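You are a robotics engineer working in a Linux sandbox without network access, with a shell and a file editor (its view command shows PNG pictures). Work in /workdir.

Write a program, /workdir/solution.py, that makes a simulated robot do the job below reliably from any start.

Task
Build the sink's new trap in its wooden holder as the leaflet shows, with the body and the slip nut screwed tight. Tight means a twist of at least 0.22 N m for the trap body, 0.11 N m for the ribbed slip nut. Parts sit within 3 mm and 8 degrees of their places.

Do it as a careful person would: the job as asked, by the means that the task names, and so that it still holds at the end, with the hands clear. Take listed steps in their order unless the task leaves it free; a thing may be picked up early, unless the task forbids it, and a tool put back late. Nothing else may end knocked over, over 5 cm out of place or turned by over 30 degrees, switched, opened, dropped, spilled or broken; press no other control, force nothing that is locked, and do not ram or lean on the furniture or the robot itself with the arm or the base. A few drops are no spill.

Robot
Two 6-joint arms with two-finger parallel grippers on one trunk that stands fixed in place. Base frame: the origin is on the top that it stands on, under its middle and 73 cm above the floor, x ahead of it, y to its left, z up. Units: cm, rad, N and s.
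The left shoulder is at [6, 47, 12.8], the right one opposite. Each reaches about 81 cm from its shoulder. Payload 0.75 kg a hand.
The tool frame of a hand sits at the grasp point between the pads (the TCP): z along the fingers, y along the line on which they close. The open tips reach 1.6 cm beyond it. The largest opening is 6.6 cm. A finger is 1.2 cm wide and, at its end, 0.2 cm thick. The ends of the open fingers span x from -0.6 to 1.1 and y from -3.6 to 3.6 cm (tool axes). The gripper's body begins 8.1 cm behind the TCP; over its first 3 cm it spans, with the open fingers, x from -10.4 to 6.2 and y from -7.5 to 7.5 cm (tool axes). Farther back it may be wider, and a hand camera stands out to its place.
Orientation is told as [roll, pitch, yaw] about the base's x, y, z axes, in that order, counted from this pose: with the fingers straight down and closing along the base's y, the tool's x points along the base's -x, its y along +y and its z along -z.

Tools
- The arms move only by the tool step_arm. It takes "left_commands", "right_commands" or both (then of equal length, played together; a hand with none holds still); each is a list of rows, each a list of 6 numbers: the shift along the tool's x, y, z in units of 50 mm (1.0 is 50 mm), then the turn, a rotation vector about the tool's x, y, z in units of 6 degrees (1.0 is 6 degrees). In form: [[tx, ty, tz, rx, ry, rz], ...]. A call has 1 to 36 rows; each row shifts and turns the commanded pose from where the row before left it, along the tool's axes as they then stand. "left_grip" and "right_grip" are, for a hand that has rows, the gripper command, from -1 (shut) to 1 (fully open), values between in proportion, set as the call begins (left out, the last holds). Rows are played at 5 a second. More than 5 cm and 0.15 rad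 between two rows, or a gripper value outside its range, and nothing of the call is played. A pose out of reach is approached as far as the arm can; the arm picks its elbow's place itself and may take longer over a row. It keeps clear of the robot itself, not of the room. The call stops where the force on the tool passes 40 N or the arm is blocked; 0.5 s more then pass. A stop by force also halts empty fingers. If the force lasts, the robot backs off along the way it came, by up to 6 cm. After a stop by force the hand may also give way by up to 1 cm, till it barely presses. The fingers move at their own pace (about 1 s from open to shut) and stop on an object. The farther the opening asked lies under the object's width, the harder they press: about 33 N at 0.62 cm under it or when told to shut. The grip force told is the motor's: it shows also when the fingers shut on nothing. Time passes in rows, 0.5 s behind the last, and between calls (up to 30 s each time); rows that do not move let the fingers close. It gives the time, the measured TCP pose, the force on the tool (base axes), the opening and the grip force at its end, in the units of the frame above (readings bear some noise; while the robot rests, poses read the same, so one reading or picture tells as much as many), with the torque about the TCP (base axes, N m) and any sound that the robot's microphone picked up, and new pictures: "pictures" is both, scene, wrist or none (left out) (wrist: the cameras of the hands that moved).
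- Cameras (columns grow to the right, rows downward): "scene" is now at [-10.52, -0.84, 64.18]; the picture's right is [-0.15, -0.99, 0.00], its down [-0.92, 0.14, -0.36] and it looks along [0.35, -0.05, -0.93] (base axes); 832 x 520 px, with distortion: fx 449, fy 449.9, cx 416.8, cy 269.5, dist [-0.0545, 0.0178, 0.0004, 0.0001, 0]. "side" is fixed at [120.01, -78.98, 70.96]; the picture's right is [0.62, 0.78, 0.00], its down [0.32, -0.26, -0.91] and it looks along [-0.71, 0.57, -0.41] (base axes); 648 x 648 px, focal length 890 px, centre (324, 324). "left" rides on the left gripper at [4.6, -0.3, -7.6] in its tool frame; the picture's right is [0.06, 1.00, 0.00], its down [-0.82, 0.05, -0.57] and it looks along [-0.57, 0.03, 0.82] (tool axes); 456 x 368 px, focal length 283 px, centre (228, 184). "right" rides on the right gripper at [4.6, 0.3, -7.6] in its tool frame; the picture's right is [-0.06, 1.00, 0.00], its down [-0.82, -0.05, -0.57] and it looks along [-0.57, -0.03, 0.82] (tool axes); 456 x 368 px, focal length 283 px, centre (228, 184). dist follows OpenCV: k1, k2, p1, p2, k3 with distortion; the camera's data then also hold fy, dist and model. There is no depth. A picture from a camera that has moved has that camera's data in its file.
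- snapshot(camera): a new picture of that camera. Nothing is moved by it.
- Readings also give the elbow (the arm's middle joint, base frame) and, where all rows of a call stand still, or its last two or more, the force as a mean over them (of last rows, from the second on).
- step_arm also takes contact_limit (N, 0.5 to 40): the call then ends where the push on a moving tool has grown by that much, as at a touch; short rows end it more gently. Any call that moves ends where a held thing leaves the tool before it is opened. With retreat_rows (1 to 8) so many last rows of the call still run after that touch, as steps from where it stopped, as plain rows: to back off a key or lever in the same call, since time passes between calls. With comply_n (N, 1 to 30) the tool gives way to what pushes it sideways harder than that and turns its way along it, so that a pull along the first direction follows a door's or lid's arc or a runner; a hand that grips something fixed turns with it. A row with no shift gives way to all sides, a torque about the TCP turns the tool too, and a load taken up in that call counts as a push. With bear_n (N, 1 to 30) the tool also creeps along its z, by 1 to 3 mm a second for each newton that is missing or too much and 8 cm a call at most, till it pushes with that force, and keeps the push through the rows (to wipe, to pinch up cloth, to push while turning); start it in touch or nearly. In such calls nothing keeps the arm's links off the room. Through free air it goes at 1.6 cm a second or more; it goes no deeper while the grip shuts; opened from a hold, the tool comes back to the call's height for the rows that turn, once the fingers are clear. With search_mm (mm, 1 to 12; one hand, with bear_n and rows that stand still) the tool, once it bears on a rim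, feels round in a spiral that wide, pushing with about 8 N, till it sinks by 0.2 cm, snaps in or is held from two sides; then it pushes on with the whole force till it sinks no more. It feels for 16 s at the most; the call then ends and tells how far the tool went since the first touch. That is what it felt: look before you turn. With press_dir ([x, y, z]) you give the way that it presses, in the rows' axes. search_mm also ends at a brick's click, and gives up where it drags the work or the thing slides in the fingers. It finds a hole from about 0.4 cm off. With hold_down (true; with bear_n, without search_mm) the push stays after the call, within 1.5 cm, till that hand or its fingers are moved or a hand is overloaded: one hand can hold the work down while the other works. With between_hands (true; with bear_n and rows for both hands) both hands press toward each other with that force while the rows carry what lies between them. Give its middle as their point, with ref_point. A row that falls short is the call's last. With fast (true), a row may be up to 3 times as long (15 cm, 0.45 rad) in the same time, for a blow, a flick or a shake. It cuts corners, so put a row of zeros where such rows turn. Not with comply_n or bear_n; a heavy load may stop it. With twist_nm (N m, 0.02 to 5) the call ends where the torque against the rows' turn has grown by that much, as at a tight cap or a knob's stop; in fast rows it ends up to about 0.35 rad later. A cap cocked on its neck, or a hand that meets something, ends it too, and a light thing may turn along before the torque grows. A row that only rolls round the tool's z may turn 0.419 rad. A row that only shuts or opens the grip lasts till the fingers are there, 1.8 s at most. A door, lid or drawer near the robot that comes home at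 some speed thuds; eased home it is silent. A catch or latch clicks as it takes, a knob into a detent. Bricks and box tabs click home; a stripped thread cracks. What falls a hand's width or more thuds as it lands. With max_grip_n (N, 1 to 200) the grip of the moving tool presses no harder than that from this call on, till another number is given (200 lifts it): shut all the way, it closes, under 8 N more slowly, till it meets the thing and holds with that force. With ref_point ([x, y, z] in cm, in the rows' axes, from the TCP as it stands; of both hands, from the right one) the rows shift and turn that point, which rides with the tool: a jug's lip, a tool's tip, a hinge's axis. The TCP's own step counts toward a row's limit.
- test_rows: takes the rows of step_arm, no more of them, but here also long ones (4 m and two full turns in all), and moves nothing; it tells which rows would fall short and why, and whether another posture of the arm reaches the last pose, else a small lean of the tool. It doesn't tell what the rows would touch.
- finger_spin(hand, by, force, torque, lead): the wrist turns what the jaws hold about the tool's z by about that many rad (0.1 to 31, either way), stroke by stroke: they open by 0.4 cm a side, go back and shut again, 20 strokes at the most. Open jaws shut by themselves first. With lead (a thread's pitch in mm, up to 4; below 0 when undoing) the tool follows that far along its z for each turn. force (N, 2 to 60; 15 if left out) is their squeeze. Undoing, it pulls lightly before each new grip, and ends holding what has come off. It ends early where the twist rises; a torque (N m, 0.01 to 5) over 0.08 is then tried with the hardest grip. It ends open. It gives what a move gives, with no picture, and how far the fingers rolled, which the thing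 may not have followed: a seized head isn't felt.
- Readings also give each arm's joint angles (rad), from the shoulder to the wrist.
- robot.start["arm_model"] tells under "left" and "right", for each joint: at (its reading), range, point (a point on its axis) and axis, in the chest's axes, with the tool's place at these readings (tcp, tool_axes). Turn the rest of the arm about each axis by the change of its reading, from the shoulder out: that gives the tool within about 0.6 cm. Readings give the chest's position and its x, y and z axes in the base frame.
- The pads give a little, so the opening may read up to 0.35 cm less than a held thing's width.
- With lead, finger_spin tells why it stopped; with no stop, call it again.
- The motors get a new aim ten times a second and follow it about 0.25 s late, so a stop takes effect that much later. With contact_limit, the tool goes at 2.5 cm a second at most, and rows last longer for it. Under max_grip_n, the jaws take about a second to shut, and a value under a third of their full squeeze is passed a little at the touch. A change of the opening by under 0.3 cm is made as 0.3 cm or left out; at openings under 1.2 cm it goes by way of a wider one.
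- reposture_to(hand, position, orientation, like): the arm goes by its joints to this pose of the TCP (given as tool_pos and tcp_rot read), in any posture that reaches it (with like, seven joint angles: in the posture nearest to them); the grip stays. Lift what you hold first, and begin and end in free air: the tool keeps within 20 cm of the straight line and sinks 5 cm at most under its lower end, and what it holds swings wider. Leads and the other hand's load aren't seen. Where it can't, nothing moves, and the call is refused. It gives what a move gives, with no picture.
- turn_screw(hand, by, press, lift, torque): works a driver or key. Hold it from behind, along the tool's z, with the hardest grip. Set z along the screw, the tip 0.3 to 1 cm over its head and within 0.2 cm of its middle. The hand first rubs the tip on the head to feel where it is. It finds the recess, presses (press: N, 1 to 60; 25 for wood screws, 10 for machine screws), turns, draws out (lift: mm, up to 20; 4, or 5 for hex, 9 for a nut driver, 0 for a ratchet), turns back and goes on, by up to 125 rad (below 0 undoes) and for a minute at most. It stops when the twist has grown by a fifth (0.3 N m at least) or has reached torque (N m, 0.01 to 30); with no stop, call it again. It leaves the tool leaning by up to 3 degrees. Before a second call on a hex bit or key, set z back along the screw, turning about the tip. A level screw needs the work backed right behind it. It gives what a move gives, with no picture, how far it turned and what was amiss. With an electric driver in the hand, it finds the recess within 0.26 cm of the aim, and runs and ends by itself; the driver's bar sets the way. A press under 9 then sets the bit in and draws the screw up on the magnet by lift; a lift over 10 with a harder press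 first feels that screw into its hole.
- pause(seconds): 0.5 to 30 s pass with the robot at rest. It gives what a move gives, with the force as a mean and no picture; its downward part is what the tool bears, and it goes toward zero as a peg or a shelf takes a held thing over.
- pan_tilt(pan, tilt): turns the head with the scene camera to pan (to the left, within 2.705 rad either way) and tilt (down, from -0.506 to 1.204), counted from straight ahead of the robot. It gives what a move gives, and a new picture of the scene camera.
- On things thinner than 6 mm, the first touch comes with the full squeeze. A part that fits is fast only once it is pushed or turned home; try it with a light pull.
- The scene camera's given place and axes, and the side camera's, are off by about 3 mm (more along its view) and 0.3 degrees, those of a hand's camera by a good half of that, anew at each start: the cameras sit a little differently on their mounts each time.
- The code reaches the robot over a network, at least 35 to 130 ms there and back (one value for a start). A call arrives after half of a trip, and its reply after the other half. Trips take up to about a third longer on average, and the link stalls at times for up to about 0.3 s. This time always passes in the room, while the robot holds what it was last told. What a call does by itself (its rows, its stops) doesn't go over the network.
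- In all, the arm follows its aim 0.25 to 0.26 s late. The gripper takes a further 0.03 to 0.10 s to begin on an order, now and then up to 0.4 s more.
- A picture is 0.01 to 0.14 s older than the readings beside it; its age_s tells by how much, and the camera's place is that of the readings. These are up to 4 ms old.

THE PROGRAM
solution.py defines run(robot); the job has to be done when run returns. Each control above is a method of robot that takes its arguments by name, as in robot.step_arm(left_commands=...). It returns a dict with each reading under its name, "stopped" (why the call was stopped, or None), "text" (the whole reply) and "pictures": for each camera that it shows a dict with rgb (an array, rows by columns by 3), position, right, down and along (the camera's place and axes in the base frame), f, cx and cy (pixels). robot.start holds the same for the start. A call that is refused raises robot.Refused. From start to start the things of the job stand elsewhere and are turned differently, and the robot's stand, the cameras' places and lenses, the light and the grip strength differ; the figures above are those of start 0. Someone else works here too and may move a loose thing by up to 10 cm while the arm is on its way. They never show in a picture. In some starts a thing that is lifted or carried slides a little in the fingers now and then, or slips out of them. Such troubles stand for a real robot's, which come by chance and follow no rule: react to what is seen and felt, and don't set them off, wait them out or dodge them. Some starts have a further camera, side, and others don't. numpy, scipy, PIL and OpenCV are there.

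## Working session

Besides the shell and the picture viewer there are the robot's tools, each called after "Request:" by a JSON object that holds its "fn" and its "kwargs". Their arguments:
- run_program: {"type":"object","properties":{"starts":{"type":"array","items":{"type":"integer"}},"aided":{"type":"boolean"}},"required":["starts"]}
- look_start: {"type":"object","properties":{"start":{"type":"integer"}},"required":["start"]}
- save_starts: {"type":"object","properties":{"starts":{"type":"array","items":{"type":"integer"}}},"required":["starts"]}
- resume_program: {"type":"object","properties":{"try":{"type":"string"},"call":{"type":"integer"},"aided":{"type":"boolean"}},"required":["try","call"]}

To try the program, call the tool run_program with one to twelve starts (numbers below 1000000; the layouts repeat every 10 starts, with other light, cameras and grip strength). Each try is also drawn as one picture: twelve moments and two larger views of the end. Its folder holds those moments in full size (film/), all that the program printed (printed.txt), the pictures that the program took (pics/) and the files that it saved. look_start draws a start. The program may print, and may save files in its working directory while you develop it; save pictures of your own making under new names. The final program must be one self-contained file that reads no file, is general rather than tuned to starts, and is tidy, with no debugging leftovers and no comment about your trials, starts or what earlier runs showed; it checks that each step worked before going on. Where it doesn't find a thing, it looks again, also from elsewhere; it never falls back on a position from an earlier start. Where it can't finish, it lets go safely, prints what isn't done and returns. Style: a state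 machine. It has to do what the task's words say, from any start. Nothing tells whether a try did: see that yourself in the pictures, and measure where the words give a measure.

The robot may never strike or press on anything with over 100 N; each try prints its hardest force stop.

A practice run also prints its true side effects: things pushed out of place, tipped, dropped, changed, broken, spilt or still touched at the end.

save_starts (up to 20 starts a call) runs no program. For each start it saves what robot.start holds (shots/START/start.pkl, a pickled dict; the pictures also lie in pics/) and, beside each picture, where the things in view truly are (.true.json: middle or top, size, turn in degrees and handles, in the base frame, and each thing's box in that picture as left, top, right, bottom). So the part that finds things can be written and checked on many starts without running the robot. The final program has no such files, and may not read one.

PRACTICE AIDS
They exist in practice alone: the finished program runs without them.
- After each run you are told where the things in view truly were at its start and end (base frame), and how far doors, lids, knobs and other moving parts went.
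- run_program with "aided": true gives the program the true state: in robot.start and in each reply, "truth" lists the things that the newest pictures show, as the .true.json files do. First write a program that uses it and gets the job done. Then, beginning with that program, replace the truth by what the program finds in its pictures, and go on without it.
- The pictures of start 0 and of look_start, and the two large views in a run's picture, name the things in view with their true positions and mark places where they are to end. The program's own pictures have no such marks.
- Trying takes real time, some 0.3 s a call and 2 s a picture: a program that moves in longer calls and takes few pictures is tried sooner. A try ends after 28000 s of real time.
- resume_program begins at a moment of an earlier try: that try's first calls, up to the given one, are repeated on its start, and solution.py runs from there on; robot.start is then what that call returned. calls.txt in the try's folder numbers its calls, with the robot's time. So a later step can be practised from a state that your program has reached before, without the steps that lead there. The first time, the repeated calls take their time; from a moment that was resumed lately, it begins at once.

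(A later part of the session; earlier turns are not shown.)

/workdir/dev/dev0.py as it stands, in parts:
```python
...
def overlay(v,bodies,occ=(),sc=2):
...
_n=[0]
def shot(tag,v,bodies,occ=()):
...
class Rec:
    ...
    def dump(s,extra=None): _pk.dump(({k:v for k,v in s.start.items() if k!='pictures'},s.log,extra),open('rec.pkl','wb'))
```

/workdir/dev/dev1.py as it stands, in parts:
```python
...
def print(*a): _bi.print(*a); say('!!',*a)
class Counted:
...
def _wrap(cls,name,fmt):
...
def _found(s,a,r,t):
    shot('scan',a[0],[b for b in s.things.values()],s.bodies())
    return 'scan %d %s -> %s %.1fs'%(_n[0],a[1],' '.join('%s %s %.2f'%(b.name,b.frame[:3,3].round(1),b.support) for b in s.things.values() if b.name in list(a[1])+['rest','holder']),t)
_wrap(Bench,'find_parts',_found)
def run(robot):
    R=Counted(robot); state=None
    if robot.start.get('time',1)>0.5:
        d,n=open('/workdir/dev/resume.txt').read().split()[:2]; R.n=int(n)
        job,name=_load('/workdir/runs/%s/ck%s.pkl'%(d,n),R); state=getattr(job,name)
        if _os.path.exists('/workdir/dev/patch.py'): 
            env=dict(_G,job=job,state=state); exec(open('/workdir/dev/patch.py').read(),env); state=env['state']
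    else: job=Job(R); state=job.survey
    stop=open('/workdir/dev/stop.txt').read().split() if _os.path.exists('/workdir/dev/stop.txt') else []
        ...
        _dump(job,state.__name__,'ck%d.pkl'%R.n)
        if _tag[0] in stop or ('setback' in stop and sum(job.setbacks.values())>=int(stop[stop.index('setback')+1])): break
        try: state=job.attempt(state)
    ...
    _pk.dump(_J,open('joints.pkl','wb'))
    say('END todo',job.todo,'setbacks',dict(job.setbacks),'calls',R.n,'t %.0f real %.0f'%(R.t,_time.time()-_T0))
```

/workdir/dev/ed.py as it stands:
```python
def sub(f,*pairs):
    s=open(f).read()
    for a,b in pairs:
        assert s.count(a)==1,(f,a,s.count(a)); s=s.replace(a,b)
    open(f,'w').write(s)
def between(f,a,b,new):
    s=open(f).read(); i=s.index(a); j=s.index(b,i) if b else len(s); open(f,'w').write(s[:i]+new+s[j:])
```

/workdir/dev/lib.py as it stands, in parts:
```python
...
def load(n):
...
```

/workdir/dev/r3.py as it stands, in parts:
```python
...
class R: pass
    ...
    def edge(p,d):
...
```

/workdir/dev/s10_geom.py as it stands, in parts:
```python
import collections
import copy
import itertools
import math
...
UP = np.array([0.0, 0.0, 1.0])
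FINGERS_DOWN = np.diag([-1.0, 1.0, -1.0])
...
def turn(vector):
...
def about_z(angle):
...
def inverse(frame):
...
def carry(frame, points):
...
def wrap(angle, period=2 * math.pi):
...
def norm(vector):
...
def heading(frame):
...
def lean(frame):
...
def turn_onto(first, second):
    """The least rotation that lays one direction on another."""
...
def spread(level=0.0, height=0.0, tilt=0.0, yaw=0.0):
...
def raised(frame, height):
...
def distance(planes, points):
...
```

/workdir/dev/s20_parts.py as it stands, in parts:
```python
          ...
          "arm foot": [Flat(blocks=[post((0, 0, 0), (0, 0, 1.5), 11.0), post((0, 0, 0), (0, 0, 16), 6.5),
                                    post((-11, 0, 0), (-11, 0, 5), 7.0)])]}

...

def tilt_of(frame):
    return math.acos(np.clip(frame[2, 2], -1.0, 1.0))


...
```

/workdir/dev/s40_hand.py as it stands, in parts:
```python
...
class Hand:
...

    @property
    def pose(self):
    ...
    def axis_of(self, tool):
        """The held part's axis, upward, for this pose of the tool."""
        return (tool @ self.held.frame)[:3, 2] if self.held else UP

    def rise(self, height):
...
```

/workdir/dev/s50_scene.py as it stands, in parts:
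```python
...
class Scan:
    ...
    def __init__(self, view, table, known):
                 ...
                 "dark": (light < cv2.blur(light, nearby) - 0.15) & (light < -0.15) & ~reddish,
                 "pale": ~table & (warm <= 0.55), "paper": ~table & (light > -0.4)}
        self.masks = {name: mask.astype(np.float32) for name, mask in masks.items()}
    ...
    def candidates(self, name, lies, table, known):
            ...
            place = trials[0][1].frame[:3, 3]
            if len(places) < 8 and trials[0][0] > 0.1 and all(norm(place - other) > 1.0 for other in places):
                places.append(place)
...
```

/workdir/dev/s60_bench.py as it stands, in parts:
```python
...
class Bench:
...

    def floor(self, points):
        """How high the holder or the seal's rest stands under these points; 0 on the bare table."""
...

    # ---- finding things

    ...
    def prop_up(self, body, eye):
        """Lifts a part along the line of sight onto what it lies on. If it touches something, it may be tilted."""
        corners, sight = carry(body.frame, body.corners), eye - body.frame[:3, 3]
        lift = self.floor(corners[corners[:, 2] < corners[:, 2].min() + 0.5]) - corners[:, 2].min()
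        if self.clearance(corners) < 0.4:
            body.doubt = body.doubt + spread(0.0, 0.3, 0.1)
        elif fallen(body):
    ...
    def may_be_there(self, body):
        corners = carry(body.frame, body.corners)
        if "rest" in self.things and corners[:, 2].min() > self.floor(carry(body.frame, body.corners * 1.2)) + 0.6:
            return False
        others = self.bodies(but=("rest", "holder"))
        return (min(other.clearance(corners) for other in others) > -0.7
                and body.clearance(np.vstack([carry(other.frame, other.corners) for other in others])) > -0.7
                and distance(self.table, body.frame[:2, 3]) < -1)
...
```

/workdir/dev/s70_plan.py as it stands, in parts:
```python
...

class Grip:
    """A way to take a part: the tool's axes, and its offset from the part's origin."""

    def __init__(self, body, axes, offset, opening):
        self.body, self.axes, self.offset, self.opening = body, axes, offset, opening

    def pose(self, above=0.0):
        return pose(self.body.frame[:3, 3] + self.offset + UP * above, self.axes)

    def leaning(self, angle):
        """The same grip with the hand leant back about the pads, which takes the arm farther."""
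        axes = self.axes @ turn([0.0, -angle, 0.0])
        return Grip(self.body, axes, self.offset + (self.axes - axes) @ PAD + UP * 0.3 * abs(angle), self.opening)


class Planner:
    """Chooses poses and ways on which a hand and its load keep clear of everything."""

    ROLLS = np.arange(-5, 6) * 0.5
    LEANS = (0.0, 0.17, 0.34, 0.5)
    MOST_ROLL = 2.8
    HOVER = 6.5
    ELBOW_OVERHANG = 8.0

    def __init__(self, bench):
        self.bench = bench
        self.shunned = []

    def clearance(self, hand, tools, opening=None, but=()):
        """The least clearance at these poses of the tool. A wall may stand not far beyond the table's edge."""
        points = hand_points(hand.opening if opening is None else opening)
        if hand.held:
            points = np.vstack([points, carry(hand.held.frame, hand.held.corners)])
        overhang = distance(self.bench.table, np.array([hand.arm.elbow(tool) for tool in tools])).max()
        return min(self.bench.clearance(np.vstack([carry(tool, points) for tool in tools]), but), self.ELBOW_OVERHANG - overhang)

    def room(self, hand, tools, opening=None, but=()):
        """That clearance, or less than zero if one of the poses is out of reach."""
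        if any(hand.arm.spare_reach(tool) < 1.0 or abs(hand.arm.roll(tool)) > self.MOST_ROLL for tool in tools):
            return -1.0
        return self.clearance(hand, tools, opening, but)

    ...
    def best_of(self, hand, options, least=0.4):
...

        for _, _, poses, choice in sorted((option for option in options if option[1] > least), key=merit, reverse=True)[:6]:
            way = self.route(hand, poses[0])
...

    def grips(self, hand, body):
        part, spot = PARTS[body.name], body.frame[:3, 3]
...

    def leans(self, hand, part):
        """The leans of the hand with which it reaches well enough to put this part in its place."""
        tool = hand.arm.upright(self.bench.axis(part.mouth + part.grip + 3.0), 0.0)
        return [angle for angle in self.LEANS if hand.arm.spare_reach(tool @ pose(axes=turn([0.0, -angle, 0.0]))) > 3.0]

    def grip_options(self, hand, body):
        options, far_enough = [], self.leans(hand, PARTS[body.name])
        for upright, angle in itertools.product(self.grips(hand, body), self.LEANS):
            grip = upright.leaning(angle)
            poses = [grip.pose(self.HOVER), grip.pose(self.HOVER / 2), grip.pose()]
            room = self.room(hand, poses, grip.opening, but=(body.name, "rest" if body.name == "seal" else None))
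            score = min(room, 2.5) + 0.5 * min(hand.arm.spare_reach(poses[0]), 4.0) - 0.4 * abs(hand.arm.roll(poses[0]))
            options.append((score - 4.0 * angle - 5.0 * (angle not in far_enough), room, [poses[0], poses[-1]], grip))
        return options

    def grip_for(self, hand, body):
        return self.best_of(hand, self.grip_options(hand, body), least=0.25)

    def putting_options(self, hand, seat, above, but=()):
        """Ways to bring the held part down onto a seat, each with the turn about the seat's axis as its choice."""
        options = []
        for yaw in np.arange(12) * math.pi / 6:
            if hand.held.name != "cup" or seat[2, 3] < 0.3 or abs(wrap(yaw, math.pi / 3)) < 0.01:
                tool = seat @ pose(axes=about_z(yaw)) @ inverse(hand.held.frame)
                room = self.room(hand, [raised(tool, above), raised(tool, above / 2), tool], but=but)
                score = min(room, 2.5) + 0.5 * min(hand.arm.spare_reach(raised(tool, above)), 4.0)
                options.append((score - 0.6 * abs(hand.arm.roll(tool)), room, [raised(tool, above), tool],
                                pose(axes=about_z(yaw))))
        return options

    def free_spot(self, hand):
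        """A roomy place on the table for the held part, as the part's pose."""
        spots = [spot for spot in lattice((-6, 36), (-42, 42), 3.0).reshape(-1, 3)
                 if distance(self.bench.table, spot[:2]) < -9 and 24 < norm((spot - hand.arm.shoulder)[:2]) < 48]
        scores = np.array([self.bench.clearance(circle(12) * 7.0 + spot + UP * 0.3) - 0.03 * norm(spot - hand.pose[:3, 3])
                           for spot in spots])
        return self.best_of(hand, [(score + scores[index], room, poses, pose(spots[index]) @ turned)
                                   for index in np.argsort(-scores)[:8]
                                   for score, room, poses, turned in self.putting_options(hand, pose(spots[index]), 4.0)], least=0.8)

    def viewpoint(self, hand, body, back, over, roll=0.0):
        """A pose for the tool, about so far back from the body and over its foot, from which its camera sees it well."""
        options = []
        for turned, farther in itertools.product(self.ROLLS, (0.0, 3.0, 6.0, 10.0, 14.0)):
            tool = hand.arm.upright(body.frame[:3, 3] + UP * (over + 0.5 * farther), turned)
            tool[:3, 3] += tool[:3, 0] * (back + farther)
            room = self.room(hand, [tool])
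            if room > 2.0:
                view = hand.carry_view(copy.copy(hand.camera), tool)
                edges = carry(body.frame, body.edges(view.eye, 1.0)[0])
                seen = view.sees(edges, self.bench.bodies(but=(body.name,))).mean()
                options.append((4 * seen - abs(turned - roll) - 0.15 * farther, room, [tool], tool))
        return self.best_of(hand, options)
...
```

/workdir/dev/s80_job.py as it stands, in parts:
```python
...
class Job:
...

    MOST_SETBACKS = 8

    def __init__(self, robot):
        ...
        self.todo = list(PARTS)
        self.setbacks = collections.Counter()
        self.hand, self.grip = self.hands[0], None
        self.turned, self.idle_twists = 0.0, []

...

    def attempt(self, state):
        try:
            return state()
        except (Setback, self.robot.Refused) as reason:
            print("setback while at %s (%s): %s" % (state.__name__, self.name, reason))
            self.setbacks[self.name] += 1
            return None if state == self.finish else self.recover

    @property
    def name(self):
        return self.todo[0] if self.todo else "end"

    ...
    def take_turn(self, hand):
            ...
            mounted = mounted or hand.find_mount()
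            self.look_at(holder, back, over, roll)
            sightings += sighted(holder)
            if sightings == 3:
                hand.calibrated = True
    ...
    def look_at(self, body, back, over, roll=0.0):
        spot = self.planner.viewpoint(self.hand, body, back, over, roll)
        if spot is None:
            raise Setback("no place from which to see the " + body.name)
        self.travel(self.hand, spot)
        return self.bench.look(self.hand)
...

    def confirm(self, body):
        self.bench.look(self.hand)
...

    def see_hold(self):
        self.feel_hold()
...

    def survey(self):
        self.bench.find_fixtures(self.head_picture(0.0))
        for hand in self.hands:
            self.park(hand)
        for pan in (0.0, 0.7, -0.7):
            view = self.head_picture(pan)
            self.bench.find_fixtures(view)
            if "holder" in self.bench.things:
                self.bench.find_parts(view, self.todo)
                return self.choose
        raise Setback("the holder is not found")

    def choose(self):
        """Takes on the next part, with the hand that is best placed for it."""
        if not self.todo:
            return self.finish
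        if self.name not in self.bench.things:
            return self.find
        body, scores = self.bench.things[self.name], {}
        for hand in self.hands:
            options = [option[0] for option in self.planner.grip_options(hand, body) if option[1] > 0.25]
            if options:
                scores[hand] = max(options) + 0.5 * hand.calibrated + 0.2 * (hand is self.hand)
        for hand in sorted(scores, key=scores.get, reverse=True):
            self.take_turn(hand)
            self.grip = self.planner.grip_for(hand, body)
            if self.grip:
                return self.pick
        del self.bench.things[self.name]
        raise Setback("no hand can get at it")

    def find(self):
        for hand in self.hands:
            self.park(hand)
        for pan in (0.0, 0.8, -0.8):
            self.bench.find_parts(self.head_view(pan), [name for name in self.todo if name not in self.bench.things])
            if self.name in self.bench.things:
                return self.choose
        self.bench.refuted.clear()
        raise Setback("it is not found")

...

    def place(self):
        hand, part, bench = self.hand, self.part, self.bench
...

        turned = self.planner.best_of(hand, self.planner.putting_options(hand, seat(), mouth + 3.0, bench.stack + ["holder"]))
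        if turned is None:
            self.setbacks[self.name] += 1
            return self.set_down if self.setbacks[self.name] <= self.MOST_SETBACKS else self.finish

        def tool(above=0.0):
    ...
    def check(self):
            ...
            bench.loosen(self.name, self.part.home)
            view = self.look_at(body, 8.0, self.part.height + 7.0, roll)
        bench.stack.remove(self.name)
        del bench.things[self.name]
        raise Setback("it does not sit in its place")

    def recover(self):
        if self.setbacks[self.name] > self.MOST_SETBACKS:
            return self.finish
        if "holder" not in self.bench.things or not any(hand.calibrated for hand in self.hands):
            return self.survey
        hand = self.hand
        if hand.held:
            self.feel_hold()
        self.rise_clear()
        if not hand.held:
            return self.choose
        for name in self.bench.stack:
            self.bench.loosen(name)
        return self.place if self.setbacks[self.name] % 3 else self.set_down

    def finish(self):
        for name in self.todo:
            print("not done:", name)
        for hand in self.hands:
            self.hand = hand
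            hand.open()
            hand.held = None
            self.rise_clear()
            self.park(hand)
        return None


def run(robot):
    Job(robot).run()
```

```bash
cd /workdir/dev; python3 - <<'E'
exec(open('ed.py').read())
between('s60_bench.py','    def floor(self','    # ---- finding things','''    def gap_under(self, body, swell=1.0):
        """How far a part's lowest points are over the table, or over the holder or the seal's rest if these are under it."""
        corners = carry(body.frame, body.corners * (swell, swell, 1.0))
        bottom = corners[:, 2].min()
        spots = corners[corners[:, 2] < bottom + 0.5] * (1, 1, 0)
        props = [self.things[name] for name in ("holder", "rest") if name in self.things]
        return bottom - max((height for height in (0.56, REST_HEIGHT, 2.02) for prop in props
                             if prop.clearance(spots + UP * (height - 0.1)) < 0), default=0.0)

''')
sub('s60_bench.py',('''        corners, sight = carry(body.frame, body.corners), eye - body.frame[:3, 3]
        lift = self.floor(corners[corners[:, 2] < corners[:, 2].min() + 0.5]) - corners[:, 2].min()
        if self.clearance(corners) < 0.4:
''','''        sight, lift = eye - body.frame[:3, 3], -self.gap_under(body)
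        if self.clearance(carry(body.frame, body.corners)) < 0.4:
'''),('''        corners = carry(body.frame, body.corners)
        if "rest" in self.things and corners[:, 2].min() > self.floor(carry(body.frame, body.corners * 1.2)) + 0.6:
            return False
        others = self.bodies(but=("rest", "holder"))
        return (min(other.clearance(corners) for other in others) > -0.7
''','''        if self.gap_under(body, 0.7) < -0.9 or "rest" in self.things and self.gap_under(body, 1.2) > 0.6:
            return False
        others = self.bodies(but=("rest", "holder"))
        return (min(other.clearance(carry(body.frame, body.corners)) for other in others) > -0.7
'''))
E
cat > /tmp/q.py <<'E'
exec(open('/workdir/dev/lib.py').read())
st,T=load(16); B=Bench([Arm(st,s) for s in ('left','right')]); v=View(st['pictures']['scene'])
S=B.scan(v); B.find_fixtures(S); B.find_rest(S)
print(T['pipe']['centre'])
for l,b in sorted(B.sightings(S,'pipe'),key=lambda s:-s[0]): print('%.2f'%l,b.frame[:3,3],round(b.support,2),b.seen)
B.find_parts(S)
print(B.things['pipe'].frame[:3,3])
cv2.imwrite('/workdir/v/m.jpg',overlay(v,list(B.things.values()),B.fixed))
E
python3 /tmp/q.py
```

```text
[14.4, 33.6, 3.8]
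0.38 [14.32 33.55 -0.  ] 0.64 47
0.18 [21.31 22.1  -0.  ] 0.28 47
0.12 [-15.61  30.77  -0.  ] 0.2 40
0.12 [-12.75  45.49  -0.  ] 0.17 41
0.12 [-12.57  43.25  -0.  ] 0.19 47
0.10 [21.43  5.14 -0.  ] 0.15 47
0.09 [-12.62 -42.99  -0.  ] 0.13 47
0.06 [-13.18  46.81   0.  ] 0.1 41
[-12.77  45.49  -0.  ]
```

View /workdir/v/m.jpg

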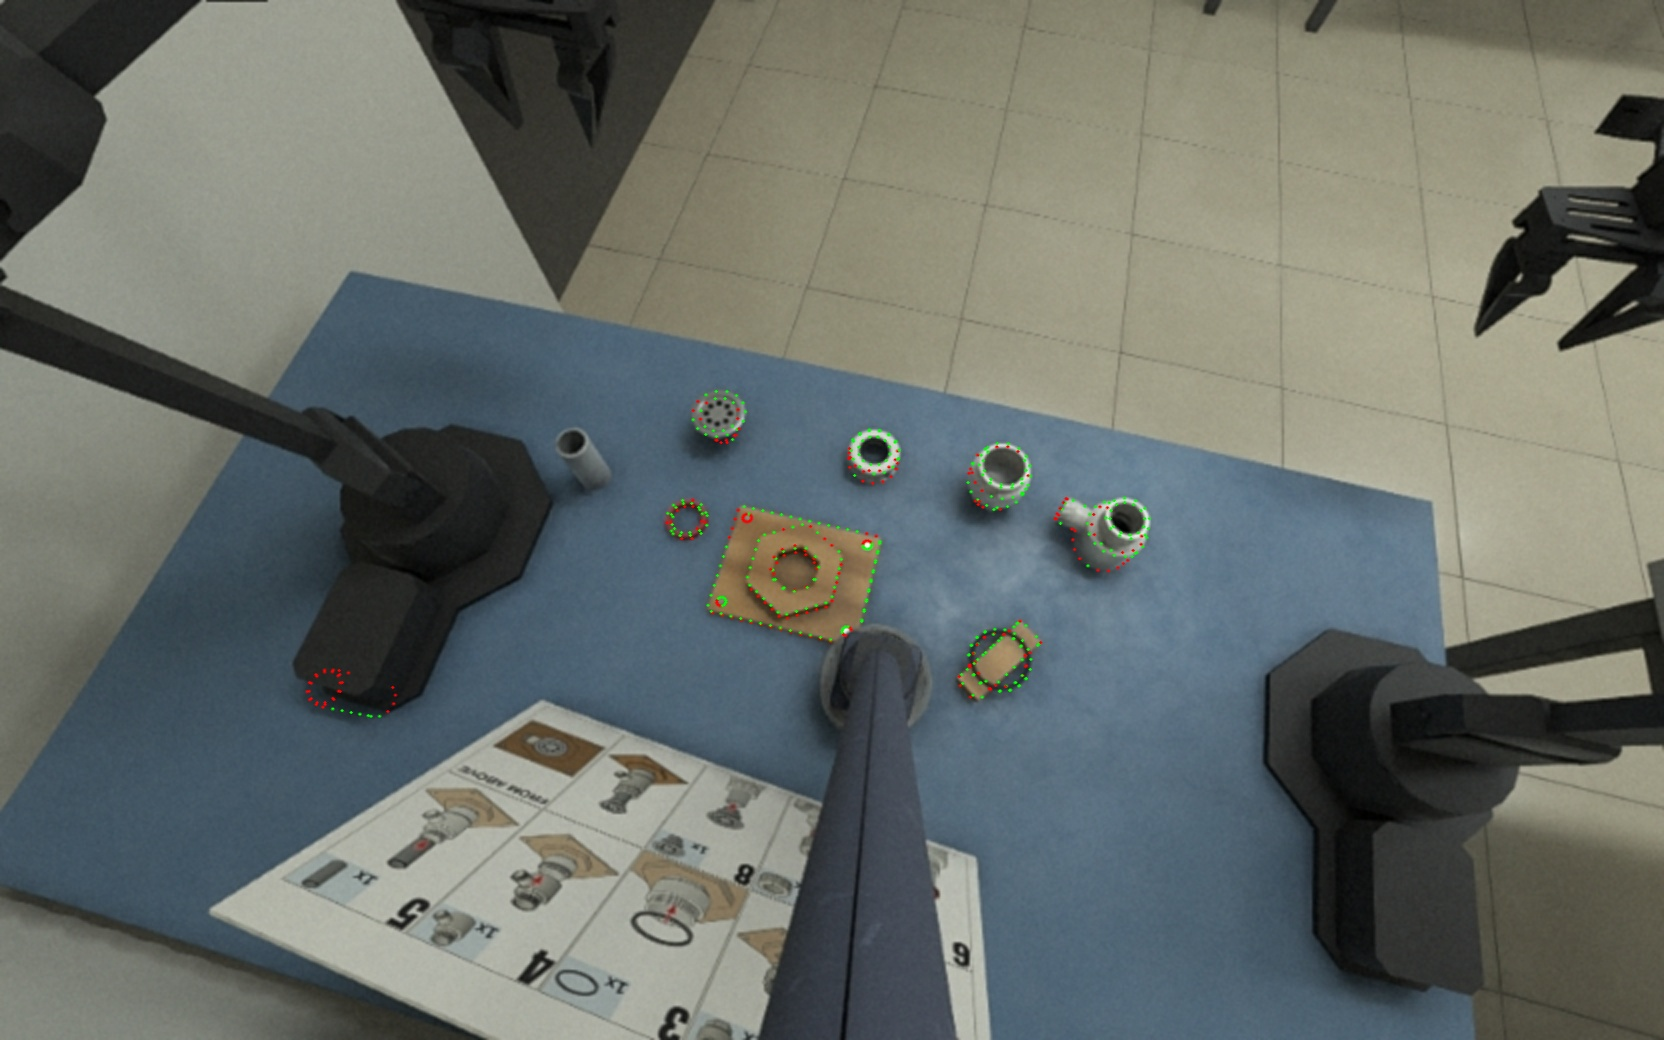

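```bash
cd /workdir/dev; cat >> /tmp/q.py <<'E'
del B.things['pipe']
for l,b in sorted(B.sightings(S,'pipe'),key=lambda s:-s[0]): print('%.2f'%l,b.frame[:3,3],round(b.support,2),b.seen,B.may_be_there(b))
print([ (round(t[0][0],2),t[0][1].frame[:2,3]) for t in sorted((S.covers('pipe',[pose()],s,B.bodies()) for s in S.spots('pale',3.75,B.table,B.bodies())),key=lambda t:-t[0][0])[:30]])
E
python3 /tmp/q.py | tail -10
```

```text
[-12.77  45.49  -0.  ]
0.22 [21.3 22.1 -0. ] 0.34 44 False
0.17 [21.38 -6.78  0.  ] 0.28 36 False
0.14 [-12.76  45.49  -0.  ] 0.2 41 True
0.14 [-15.61  30.77  -0.  ] 0.23 40 True
0.12 [-12.57  43.25  -0.  ] 0.19 47 True
0.09 [-12.61 -42.98  -0.  ] 0.13 47 True
0.09 [21.5   5.15 -0.  ] 0.13 47 False
0.06 [-13.18  46.81   0.  ] 0.1 41 True
[(0.71, array([-13. ,  45.5])), (0.71, array([-13.  ,  45.25])), (0.69, array([-12.75, -43.  ])), (0.68, array([-12.75, -43.  ])), (0.68, array([21.5 ,  5.25])), (0.66, array([-13.  ,  46.75])), (0.66, array([21.25, 22.25])), (0.63, array([-13.  ,  46.75])), (0.62, array([-12.75,  43.25])), (0.61, array([-15.75,  30.75])), (0.6, array([21.25, -6.75])), (0.6, array([14.25, 33.75])), (0.59, array([21.5 , 22.75])), (0.58, array([14.75, 34.25])), (0.57, array([-12.5 , -41.25])), (0.57, array([-12.75,  43.25])), (0.56, array([ 12.25, -41.  ])), (0.55, array([22.75,  5.25])), (0.55, array([15.25, 34.75])), (0.54, array([13.  , 42.75])), (0.54, array([-12.  ,  11.75])), (0.54, array([ 12.  , -40.75])), (0.54, array([-35.75,  59.  ])), (0.53, array([-12.75, -41.25])), (0.53, array([-10.75,  26.5 ])), (0.53, array([15.  , 34.75])), (0.53, array([12.5 , 41.75])), (0.52, array([-10.75,  26.75])), (0.52, array([-35.5 ,  58.75])), (0.52, array([ 0.  , 39.25]))]
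```

```bash
cd /workdir/dev; python3 - <<'E'
exec(open('ed.py').read())
sub('s50_scene.py',('len(places) < 8 and','len(places) < 20 and'),('"pale": ~table & (warm <= 0.55),','"pale": (~table & (warm <= 0.55)) * np.clip(1.4 + light, 0.6, 1.0),'))
sub('s20_parts.py',('post((-11, 0, 0), (-11, 0, 5), 7.0)','post((-14, 0, 0), (-10, 0, 7), 7.0)'))
E
(python3 sv.py 0 25 > /tmp/a.txt &  python3 sv.py 25 50 > /tmp/b.txt; wait); cat /tmp/a.txt /tmp/b.txt
```

```text
5 ['seal:off']
17 ['seal:off']
{'ok': 173, 'off': 2} 11.1s each
{'ok': 175} 11.0s each
```

```bash
cd /workdir/dev; python3 - <<'E'
exec(open('ed.py').read())
# ---- planner
between('s70_plan.py','class Grip:','class Planner','''class Grip:
    """A way to take a part: the tool's axes, and its offset from the part's origin."""

    def __init__(self, body, axes, offset, opening=FULL_OPENING):
        self.body, self.axes, self.offset, self.opening = body, axes, offset, opening

    def pose(self, above=0.0):
        return pose(self.body.frame[:3, 3] + self.offset + UP * above, self.axes)

    def leaning(self, angle):
        """The same grip with the hand leant back about the pads, which takes the arm farther."""
        axes = self.axes @ leaning(angle)
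        return Grip(self.body, axes, self.offset + (self.axes - axes) @ PAD + UP * 0.3 * abs(angle), self.opening)


def leaning(angle):
    """The turn, in the tool's axes, that leans the hand toward its camera's side."""
    return turn([0.0, -angle, 0.0])


def rightings(name, axis):
    """For a part with this axis in the tool's frame: the tilts at which the hand can set it down, each with its lean."""
    held, period = math.atan2(axis[0], -axis[2]), math.pi * (1 if name in TWO_ENDED else 2)
    ways = [(tilt, wrap(side * tilt - held, period)) for tilt in [0.0, *FALLS[name]] for side in ((1, -1) if tilt else (1,))]
    return [(tilt, angle) for tilt, angle in ways if -0.75 < angle < 1.05]


''')
sub('s70_plan.py',('''        """The least clearance at these poses of the tool. A wall may stand not far beyond the table's edge."""
        points = hand_points(hand.opening if opening is None else opening)
''','''        """The least clearance at these poses of the tool. A wall may stand not far beyond the table's edge."""
        points = hand_points(hand.opening if opening is None else opening)
        over_table = min(carry(tool, points[points[:, 2] < -3])[:, 2].min() for tool in tools)
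'''),('''        return min(self.bench.clearance(np.vstack([carry(tool, points) for tool in tools]), but), self.ELBOW_OVERHANG - overhang)
''','''        return min(self.bench.clearance(np.vstack([carry(tool, points) for tool in tools]), but),
                   self.ELBOW_OVERHANG - overhang, over_table)
'''),('''        if any(hand.arm.spare_reach(tool) < 1.0 or abs(hand.arm.roll(tool)) > self.MOST_ROLL for tool in tools):
''','''        if any(hand.arm.spare_reach(tool) < 1.0 or abs(hand.arm.roll(tool)) > self.MOST_ROLL
               or norm(hand.arm.to_wrist(tool)[:2]) < 11.0 for tool in tools):
'''),('reverse=True)[:6]:','reverse=True)[:10]:'))
between('s70_plan.py','    def grips(self','    def grip_for','''    def leans(self, hand, part):
        """The leans of the hand with which it reaches well enough to put this part in its place."""
        tool = hand.arm.upright(self.bench.axis(part.mouth + part.grip + 3.0), 0.0)
        return [angle for angle in self.LEANS if hand.arm.spare_reach(tool @ pose(axes=leaning(angle))) > 3.0]

    def standing_grips(self, hand, body):
        """Grips from above, as (merit, grip). The seal is taken by its wall, where it juts out if it is on its rest."""
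        part, spot, rest = PARTS[body.name], body.frame[:3, 3], self.bench.things.get("rest")
        turns = [hand.arm.upright(spot, roll)[:3, :3] for roll in self.ROLLS]
        if body.name == "seal" and rest and spot[2] > 0.9 and rest.clearance(spot[None]) < 1.0:
            turns = [about_z(heading(rest.frame) + side * math.pi / 2) @ FINGERS_DOWN for side in (-1, 1)]
        turns = [turn_onto(UP, body.frame[:3, 2]) @ axes for axes in turns]
        if body.name == "seal":
            grips = [Grip(body, axes, axes @ (-0.35, side * SEAL_WALL, -part.grip), 1.4) for axes in turns for side in (-1, 1)]
        else:
            grips = [Grip(body, axes, axes @ (-0.05 if part.twist else -0.3, 0.0, -part.grip)) for axes in turns]
        far_enough = self.leans(hand, part)
        return [(-4.0 * angle - 5.0 * (angle not in far_enough) - 8.0 * self.shortfall(grip), grip.leaning(angle))
                for grip in grips for angle in self.LEANS]

    def shortfall(self, grip):
        """How far above their depth the fingertips are stopped by what the part lies on."""
        tips = carry(grip.pose(), [(0.35, side * (grip.opening / 2 + 0.1), 1.6) for side in (-1, 1)])
        return next((lift for lift in np.arange(0.0, 1.0, 0.05) if tips[:, 2].min() + lift >= 0
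                     and self.bench.clearance(tips + UP * lift, but=(grip.body.name,)) >= 0), 1.0)

    def fallen_grips(self, hand, body):
        """Grips across a part that has fallen over, as (merit, grip); best are those that let it be set upright."""
        axis, falls = body.frame[:3, 2], FALLS[body.name]
        waist = falls[min(falls, key=lambda tilt: abs(tilt - tilt_of(body.frame)))]
        turns = [about_z(math.atan2(axis[1], axis[0]) + half) @ FINGERS_DOWN for half in (0.0, math.pi)]
        if lean(body.frame) < 0.15:
            turns = [hand.arm.upright(body.frame[:3, 3], roll)[:3, :3] for roll in self.ROLLS]
        grips = []
        for upright, angle in itertools.product(turns, np.arange(-0.7, 1.01, 0.1)):
            axes = upright @ leaning(angle)
            for tilt, then in rightings(body.name, axis @ axes)[:1]:
                strain = max(abs(angle - 0.15), abs(then - 0.15))
                grips.append((-6.0 * tilt - 4.0 * strain, Grip(body, axes, axis * waist - axes @ (0.3, 0.0, 0.8))))
        return grips

    def grip_options(self, hand, body):
        options, thin = [], body.name == "seal"
        for merit, grip in self.fallen_grips(hand, body) if fallen(body) else self.standing_grips(hand, body):
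            poses = [grip.pose(self.HOVER), grip.pose(self.HOVER / 2), grip.pose(0.7 * thin)]
            room = self.room(hand, poses, grip.opening, but=(body.name, "rest" if thin else None))
            score = min(room, 2.5) + 0.5 * min(hand.arm.spare_reach(poses[0]), 4.0) - 0.4 * abs(hand.arm.roll(poses[0]))
            options.append((score + merit, room, [poses[0], poses[-1]], grip))
        return options

''')
sub('s70_plan.py',('def putting_options(self, hand, seat, above, but=()):','def putting_options(self, hand, seat, above):'),
('''            if hand.held.name != "cup" or seat[2, 3] < 0.3 or abs(wrap(yaw, math.pi / 3)) < 0.01:''','''            if hand.held.name != "cup" or abs(wrap(yaw, math.pi / 3)) < 0.01:'''),
('tool], but=but)','tool], but=self.bench.stack + ["holder"])'))
between('s70_plan.py','    def free_spot','    def viewpoint','''    def free_spot(self, hand):
        """A roomy place on the table at which to set the held part down as upright as can be, as the part's pose."""
        arm, held = hand.arm, hand.held
        spots = [spot for spot in lattice((-6, 36), (-42, 42), 3.0).reshape(-1, 3)
                 if distance(self.bench.table, spot[:2]) < -9 and 24 < norm((spot - arm.shoulder)[:2]) < 48]
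        scores = np.array([self.bench.clearance(circle(12) * 7.0 + spot + UP * 0.3) - 0.03 * norm(spot - hand.pose[:3, 3])
                           for spot in spots])
        for _, angle in rightings(held.name, held.frame[:3, 2]):
            options = []
            for index, roll in itertools.product(np.argsort(-scores)[:24], self.ROLLS):
                axes = arm.upright(spots[index], roll)[:3, :3] @ leaning(angle) @ held.frame[:3, :3]
                seat = pose(spots[index]) @ resting(held.name, axes)
                tools = [raised(seat, above) @ inverse(held.frame) for above in (4.0, 0.4)]
                room = self.room(hand, tools)
                score = scores[index] + min(room, 2.5) + 0.5 * min(arm.spare_reach(tools[0]), 4.0) - 0.6 * abs(roll)
                options.append((score, room, tools, seat))
            seat = self.best_of(hand, options, least=0.8)
            if seat is not None:
                return seat
        return None

''')
# ---- hand
sub('s40_hand.py',('''        return (tool @ self.held.frame)[:3, 2] if self.held else UP
''','''        axis = (tool @ self.held.frame)[:3, 2]
        return axis if axis[2] > 0.95 else UP
'''),('''"""The held part's axis, upward, for this pose of the tool."""''','''"""The way along which the held part comes down to this pose of the tool: its own axis, if it stands."""'''))
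# ---- job
sub('s80_job.py',('    MOST_SETBACKS = 8\n','    MOST_DETOURS = 14\n'),('self.setbacks = collections.Counter()','self.detours = collections.Counter()'),
('self.hand, self.grip = self.hands[0], None\n','self.hand, self.grip, self.guesses = self.hands[0], None, []\n'))
between('s80_job.py','    def attempt(self','    @property','''    def attempt(self, state):
        self.detours[self.name] += {self.recover: 1, self.set_down: 1, self.find: 3}.get(state, 0)
        if self.detours[self.name] > self.MOST_DETOURS:
            state = self.finish
        try:
            return state()
        except (Setback, self.robot.Refused) as reason:
            print("setback while at %s (%s): %s" % (state.__name__, self.name, reason))
            return None if state == self.finish else self.recover

''')
between('s80_job.py','    def confirm(self','    def see_hold','''    def lose(self, body, reason):
        """Ends the step: the part is to be sought anew, first about this body."""
        if body.name in self.bench.stack:
            self.bench.stack.remove(body.name)
        self.bench.things[body.name], self.guesses = body, [body]
        raise Setback(reason)

    def confirm(self, body):
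        self.bench.look(self.hand)
        if not sighted(body):
            self.lose(body, "it is not where it was seen")

    def grasp(self, force):
        hand = self.hand
        hand.shut(force)
        hand.held = self.bench.things.pop(self.name)
        hand.held.frame = inverse(hand.pose) @ hand.held.frame
        hand.held.doubt = spread(0.12, 0.08, 0.02)
        if self.name != "seal":
            hand.held.frame[1, 3] = 0.0
        self.feel_hold()

    def feel_hold(self):
        hand = self.hand
        if hand.opening < self.part.width:
            spot, hand.held = hand.load[:3, 3], None
            over_stack = norm((spot - self.bench.axis(0))[:2]) < 3.0
            spot = self.bench.axis(min(spot[2], self.part.mouth)) if over_stack else spot * (1, 1, 0)
            self.lose(Body(self.name, SHAPES[self.name], pose(spot)), "the fingers are empty")

''')
between('s80_job.py','    def survey(self','    def place(self','''    def survey(self):
        bench = self.bench
        bench.find_fixtures(bench.scan(self.head_picture(0.0)))
        for hand in self.hands:
            self.park(hand)
        for pan in (0.0, 0.7, -0.7):
            scan = bench.scan(self.head_picture(pan))
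            bench.find_fixtures(scan)
            if "holder" in bench.things:
                bench.find_parts(scan)
                return self.choose
        raise Setback("the holder is not found")

    def choose(self):
        """Takes on the next part, with the hand that is best placed for it."""
        if not self.todo:
            return self.finish
        if self.guesses or self.name not in self.bench.things:
            return self.examine if self.guesses else self.find
        body, scores = self.bench.things[self.name], {}
        for hand in self.hands:
            options = [option[0] for option in self.planner.grip_options(hand, body) if option[1] > 0.25]
            if options:
                scores[hand] = max(options) + 0.5 * hand.calibrated + 0.2 * (hand is self.hand)
        for hand in sorted(scores, key=scores.get, reverse=True):
            self.take_turn(hand)
            self.grip = self.planner.grip_for(hand, body)
            if self.grip:
                return self.pick
        return self.lose(body, "no hand can get at it")

    def find(self):
        """Looks round with the head for what may be the part; failing these, the whole table is to be examined."""
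        bench, sightings = self.bench, []
        for hand in self.hands:
            self.park(hand)
        for pan in (0.0, 0.8, -0.8):
            sightings += bench.find_stray(bench.scan(self.head_view(pan)), self.name)
            if sightings and sightings[0][0] > 0.45:
                break
        for likeness, body in sorted(sightings, key=lambda sighting: -sighting[0]):
            if likeness > 0.12 and len(self.guesses) < 3 and all(apart(body, guess) > 5.0 for guess in self.guesses):
                self.guesses.append(body)
        spots = sorted(lattice((-9, 42), (-42, 42), 16.8).reshape(-1, 3), key=lambda spot: norm(spot - bench.axis(0)))
        self.guesses += [Body(self.name, SHAPES[self.name], pose(spot)) for spot in spots
                         if distance(bench.table, spot[:2]) < 0 and bench.clearance(spot[None] + UP * 3.0) > 0]
        return self.choose

    def examine(self):
        """Looks from near by, round the next place where the part may be, for however it may lie."""
        bench, guess = self.bench, self.guesses.pop(0)
        bench.things[self.name] = guess
        self.take_turn(min(self.hands, key=lambda hand: norm(guess.frame[:3, 3] - hand.arm.shoulder) - 12 * (hand is self.hand)))
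        self.hand.open()
        view = self.look_at(guess, 7.0, 16.0)
        del bench.things[self.name]
        for likeness, body in bench.find_stray(bench.scan(view), self.name)[:1] if view else ():
            if likeness > 0.2 and self.seen_again(body):
                self.guesses = []
                off = body.frame[:3, 3] - bench.axis(self.part.lands)
                if norm(off[:2]) < 0.35 and -1.7 < off[2] < 0.3 and tilt_of(body.frame) < 0.12:
                    bench.stack.append(self.name)
                    return self.regrip if self.part.twist else self.check
        return self.choose

    def seen_again(self, body):
        """Takes a sighting for true if it holds from another side."""
        self.bench.things[self.name] = body
        body.doubt = 2 * body.doubt + spread(0.2)
        self.look_at(body, 7.0, 11.0, 1.0 if self.hand.arm.roll(self.hand.pose) < 0.4 else -0.5)
        if not sighted(body):
            del self.bench.things[self.name]
        return sighted(body)

    def pick(self):
        hand, grip, body = self.hand, self.grip, self.grip.body
        askew = tilt_of(body.frame) > 0.3
        hand.open(grip.opening)
        if self.name == "cup" and not askew:
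            for roll in (0.0, 1.0, -1.0):
                view = self.look_at(body, 7.0, 9.0, roll)
                if not view or not sighted(body) or self.bench.read_yaw(view, "cup", math.pi / 3):
                    break
        self.travel(hand, grip.pose(self.planner.HOVER))
        for above in (3.0, 0.0):
            self.confirm(body)
            if not hand.lower_to(grip.pose(above), within=0.1) and hand.miss(grip.pose(above))[2] < -0.4:
                raise Setback("the fingers met something")
        self.confirm(body)
        self.grasp(self.part.force)
        hand.rise(self.planner.HOVER)
        self.see_hold()
        return self.set_down if askew and self.name != "seal" else self.place

    def set_down(self):
        """Puts the held part on a free spot of the table, upright if the hand can turn it so far, to take it anew."""
        hand = self.hand
        seat = self.planner.free_spot(hand)
        if seat is None:
            raise Setback("no free spot on the table")
        self.travel(hand, raised(seat, 4.0) @ inverse(hand.held.frame))
        self.feel_hold()
        self.bench.look(hand)
        hand.lower_to(raised(seat, 0.8) @ inverse(hand.held.frame), within=0.3)
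        hand.land(seat @ inverse(hand.held.frame))
        self.guesses = [self.release()]
        self.rise_clear()
        return self.choose

''')
sub('s80_job.py',('''        spot = self.planner.viewpoint(self.hand, body, back, over, roll)
        if spot is None:
            raise Setback("no place from which to see the " + body.name)
''','''        """Returns the view, or None if there is no place from which to see the body."""
        spot = self.planner.viewpoint(self.hand, body, back, over, roll)
        if spot is None:
            return None
'''),('''            self.look_at(holder, back, over, roll)
            sightings += sighted(holder)
''','''            sightings += bool(self.look_at(holder, back, over, roll)) and sighted(holder)
'''),(', mouth + 3.0, bench.stack + ["holder"]))',', mouth + 3.0))'),('''            self.setbacks[self.name] += 1
            return self.set_down if self.setbacks[self.name] <= self.MOST_SETBACKS else self.finish
''','''            return self.set_down
'''),('''            view = self.look_at(body, 8.0, self.part.height + 7.0, roll)
        bench.stack.remove(self.name)
        del bench.things[self.name]
        raise Setback("it does not sit in its place")
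''','''            view = self.look_at(body, 8.0, self.part.height + 7.0, roll) or bench.look(hand)
        return self.lose(body, "it does not sit in its place")
'''))
between('s80_job.py','    def recover(self','def run(robot)','''    def recover(self):
        hand, bench = self.hand, self.bench
        if "holder" not in bench.things or not any(each.calibrated for each in self.hands):
            return self.survey
        if hand.held and self.name in bench.stack:
            self.release()
        if hand.held:
            hand.shut(self.part.force)
            self.feel_hold()
        self.rise_clear()
        for name in bench.stack:
            bench.loosen(name)
        if self.name in bench.stack:
            return self.regrip if self.part.twist else self.check
        if not hand.held:
            return self.choose
        upright = abs(hand.held.frame[0, 2]) < 0.55 and hand.held.frame[2, 2] < 0
        return self.place if upright and self.detours[self.name] % 3 else self.set_down

    def finish(self):
        for name in self.todo:
            print("not done:", name)
        if self.hand.held and self.name not in self.bench.stack:
            with contextlib.suppress(Setback, self.robot.Refused):
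                self.set_down()
        for hand in self.hands:
            self.hand = hand
            hand.open()
            hand.held = None
            self.rise_clear()
            self.park(hand)


''')
sub('s10_geom.py',('import copy\n','import contextlib\nimport copy\n'))
sub('s20_parts.py',('def tilt_of(frame):','''def apart(first, second):
    return norm(first.frame[:3, 3] - second.frame[:3, 3])


def tilt_of(frame):'''))
# ---- dev
sub('dev1.py',("sum(job.setbacks.values())","sum(job.detours.values())"),("dict(job.setbacks)","dict(job.detours)"),
('''    shot('scan',a[0],[b for b in s.things.values()],s.bodies())
    return 'scan %d %s -> %s %.1fs'%(_n[0],a[1],' '.join('%s %s %.2f'%(b.name,b.frame[:3,3].round(1),b.support) for b in s.things.values() if b.name in list(a[1])+['rest','holder']),t)
''','''    shot('scan',a[0].view,[b for b in s.things.values()],s.bodies())
    return 'scan %d -> %s %.1fs'%(_n[0],' '.join('%s %s %.2f'%(b.name,b.frame[:3,3].round(1),b.support) for b in s.things.values()),t)
def _stray(s,a,r,t):
    shot('stray',a[0].view,[b for _,b in r[:1]],s.bodies())
    return 'stray %d -> %s %.1fs'%(_n[0],' | '.join('%.2f %s tilt %.0f h %.0f %.2f/%d'%(l,carry(b.frame,UP*PARTS[b.name].height/2).round(1),math.degrees(tilt_of(b.frame)),math.degrees(math.atan2(b.frame[1,2],b.frame[0,2])),b.support,b.seen) for l,b in r[:3]),t)
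_wrap(Bench,'find_stray',_stray)
_fs=Bench.find_stray
def _fs2(s,scan,name):
    _pk.dump(dict(pic=dict(rgb=scan.view.rgb.astype(np.uint8)),view={k:v for k,v in vars(scan.view).items() if k in('frame','focal','centre','dist','size','doubt')},riders=[(b.name,b.frame,[(vars(p)) for p in b.pieces] if b.name=='fingers' else None) for b in scan.view.riders],
        things={k:(b.frame,b.doubt) for k,b in s.things.items()},fixed=[(b.name,b.frame) for b in s.fixed],table=s.table,stack=s.stack,name=name,truth=_R[0].truth.get(name)),open('stray%03d.pkl'%(_n[0]+1),'wb'))
    return _fs(s,scan,name)
Bench.find_stray=_fs2; _R=[None]
_wrap(Planner,'free_spot',lambda s,a,r,t:'free spot %s %.1fs'%(r is not None and '%s tilt %.0f lean %.2f roll %.1f'%(r[:3,3],math.degrees(tilt_of(r)),lean(r@inverse(a[0].held.frame)),a[0].arm.roll(r@inverse(a[0].held.frame))),t))
'''),("R=Counted(robot); state=None","R=Counted(robot); state=None; _R[0]=R"),
("state=getattr(job,name)\n","state=getattr(job,name)\n        if not hasattr(job,'detours'): job.detours=collections.Counter(); job.guesses=[]\n        job.bench.fixed=[Body(b.name,SHAPES[b.name],b.frame) for b in job.bench.fixed]\n"))
E
./mk.sh dev0.py dev1.py; echo "042_start123 37" > resume.txt; echo "setback 12 seal_choose" > stop.txt; cat > patch.py <<'E'
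job.guesses=[Body('cup',SHAPES['cup'],pose((10.1,31.5,0)))]
E
```

```text
(no output)
```

Request:
{"fn": "resume_program", "kwargs": {"try": "042_start123", "call": 37, "aided": true}}

```text
start 123: the program ran to its end; ended at 220 s after 83 calls; force stops 0; side effects: none; picture: runs/043_start123/film.png
truly, at the start (base frame, cm): trap cup middle [10.3, 32.3, 3.0], turned 32.0 degrees; black seal middle [14.7, 21.6, 1.4], turned -74.0 degrees; inlet pipe middle [28.4, -3.9, 3.8], turned -33.0 degrees; red washer middle [3.7, -23.0, 0.4], turned -175.0 degrees; steel waste fitting middle [7.1, 8.3, 2.0], turned -96.0 degrees; trap body middle [30.1, 12.2, 3.4], turned 54.0 degrees; ribbed slip nut middle [19.4, -28.3, 1.2], turned 127.0 degrees; trap leaflet middle [49.5, 8.7, 13.3], turned -89.0 degrees; seal rest middle [14.7, 21.6, 0.6], turned -74.0 degrees
truly, at the end (base frame, cm): trap cup middle [16.0, 5.0, 3.6], turned -32.0 degrees; black seal middle [14.7, 21.6, 1.4], turned -74.0 degrees; inlet pipe middle [28.4, -3.9, 3.8], turned -33.0 degrees; red washer middle [3.7, -23.0, 0.4], turned -175.0 degrees; steel waste fitting middle [7.1, 8.3, 2.0], turned -96.0 degrees; trap body middle [30.1, 12.2, 3.4], turned 54.0 degrees; ribbed slip nut middle [19.4, -28.3, 1.2], turned 127.0 degrees; seal rest middle [14.7, 21.6, 0.6], turned -74.0 degrees; trap leaflet middle [49.5, 8.7, 13.3], turned -89.0 degrees
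```

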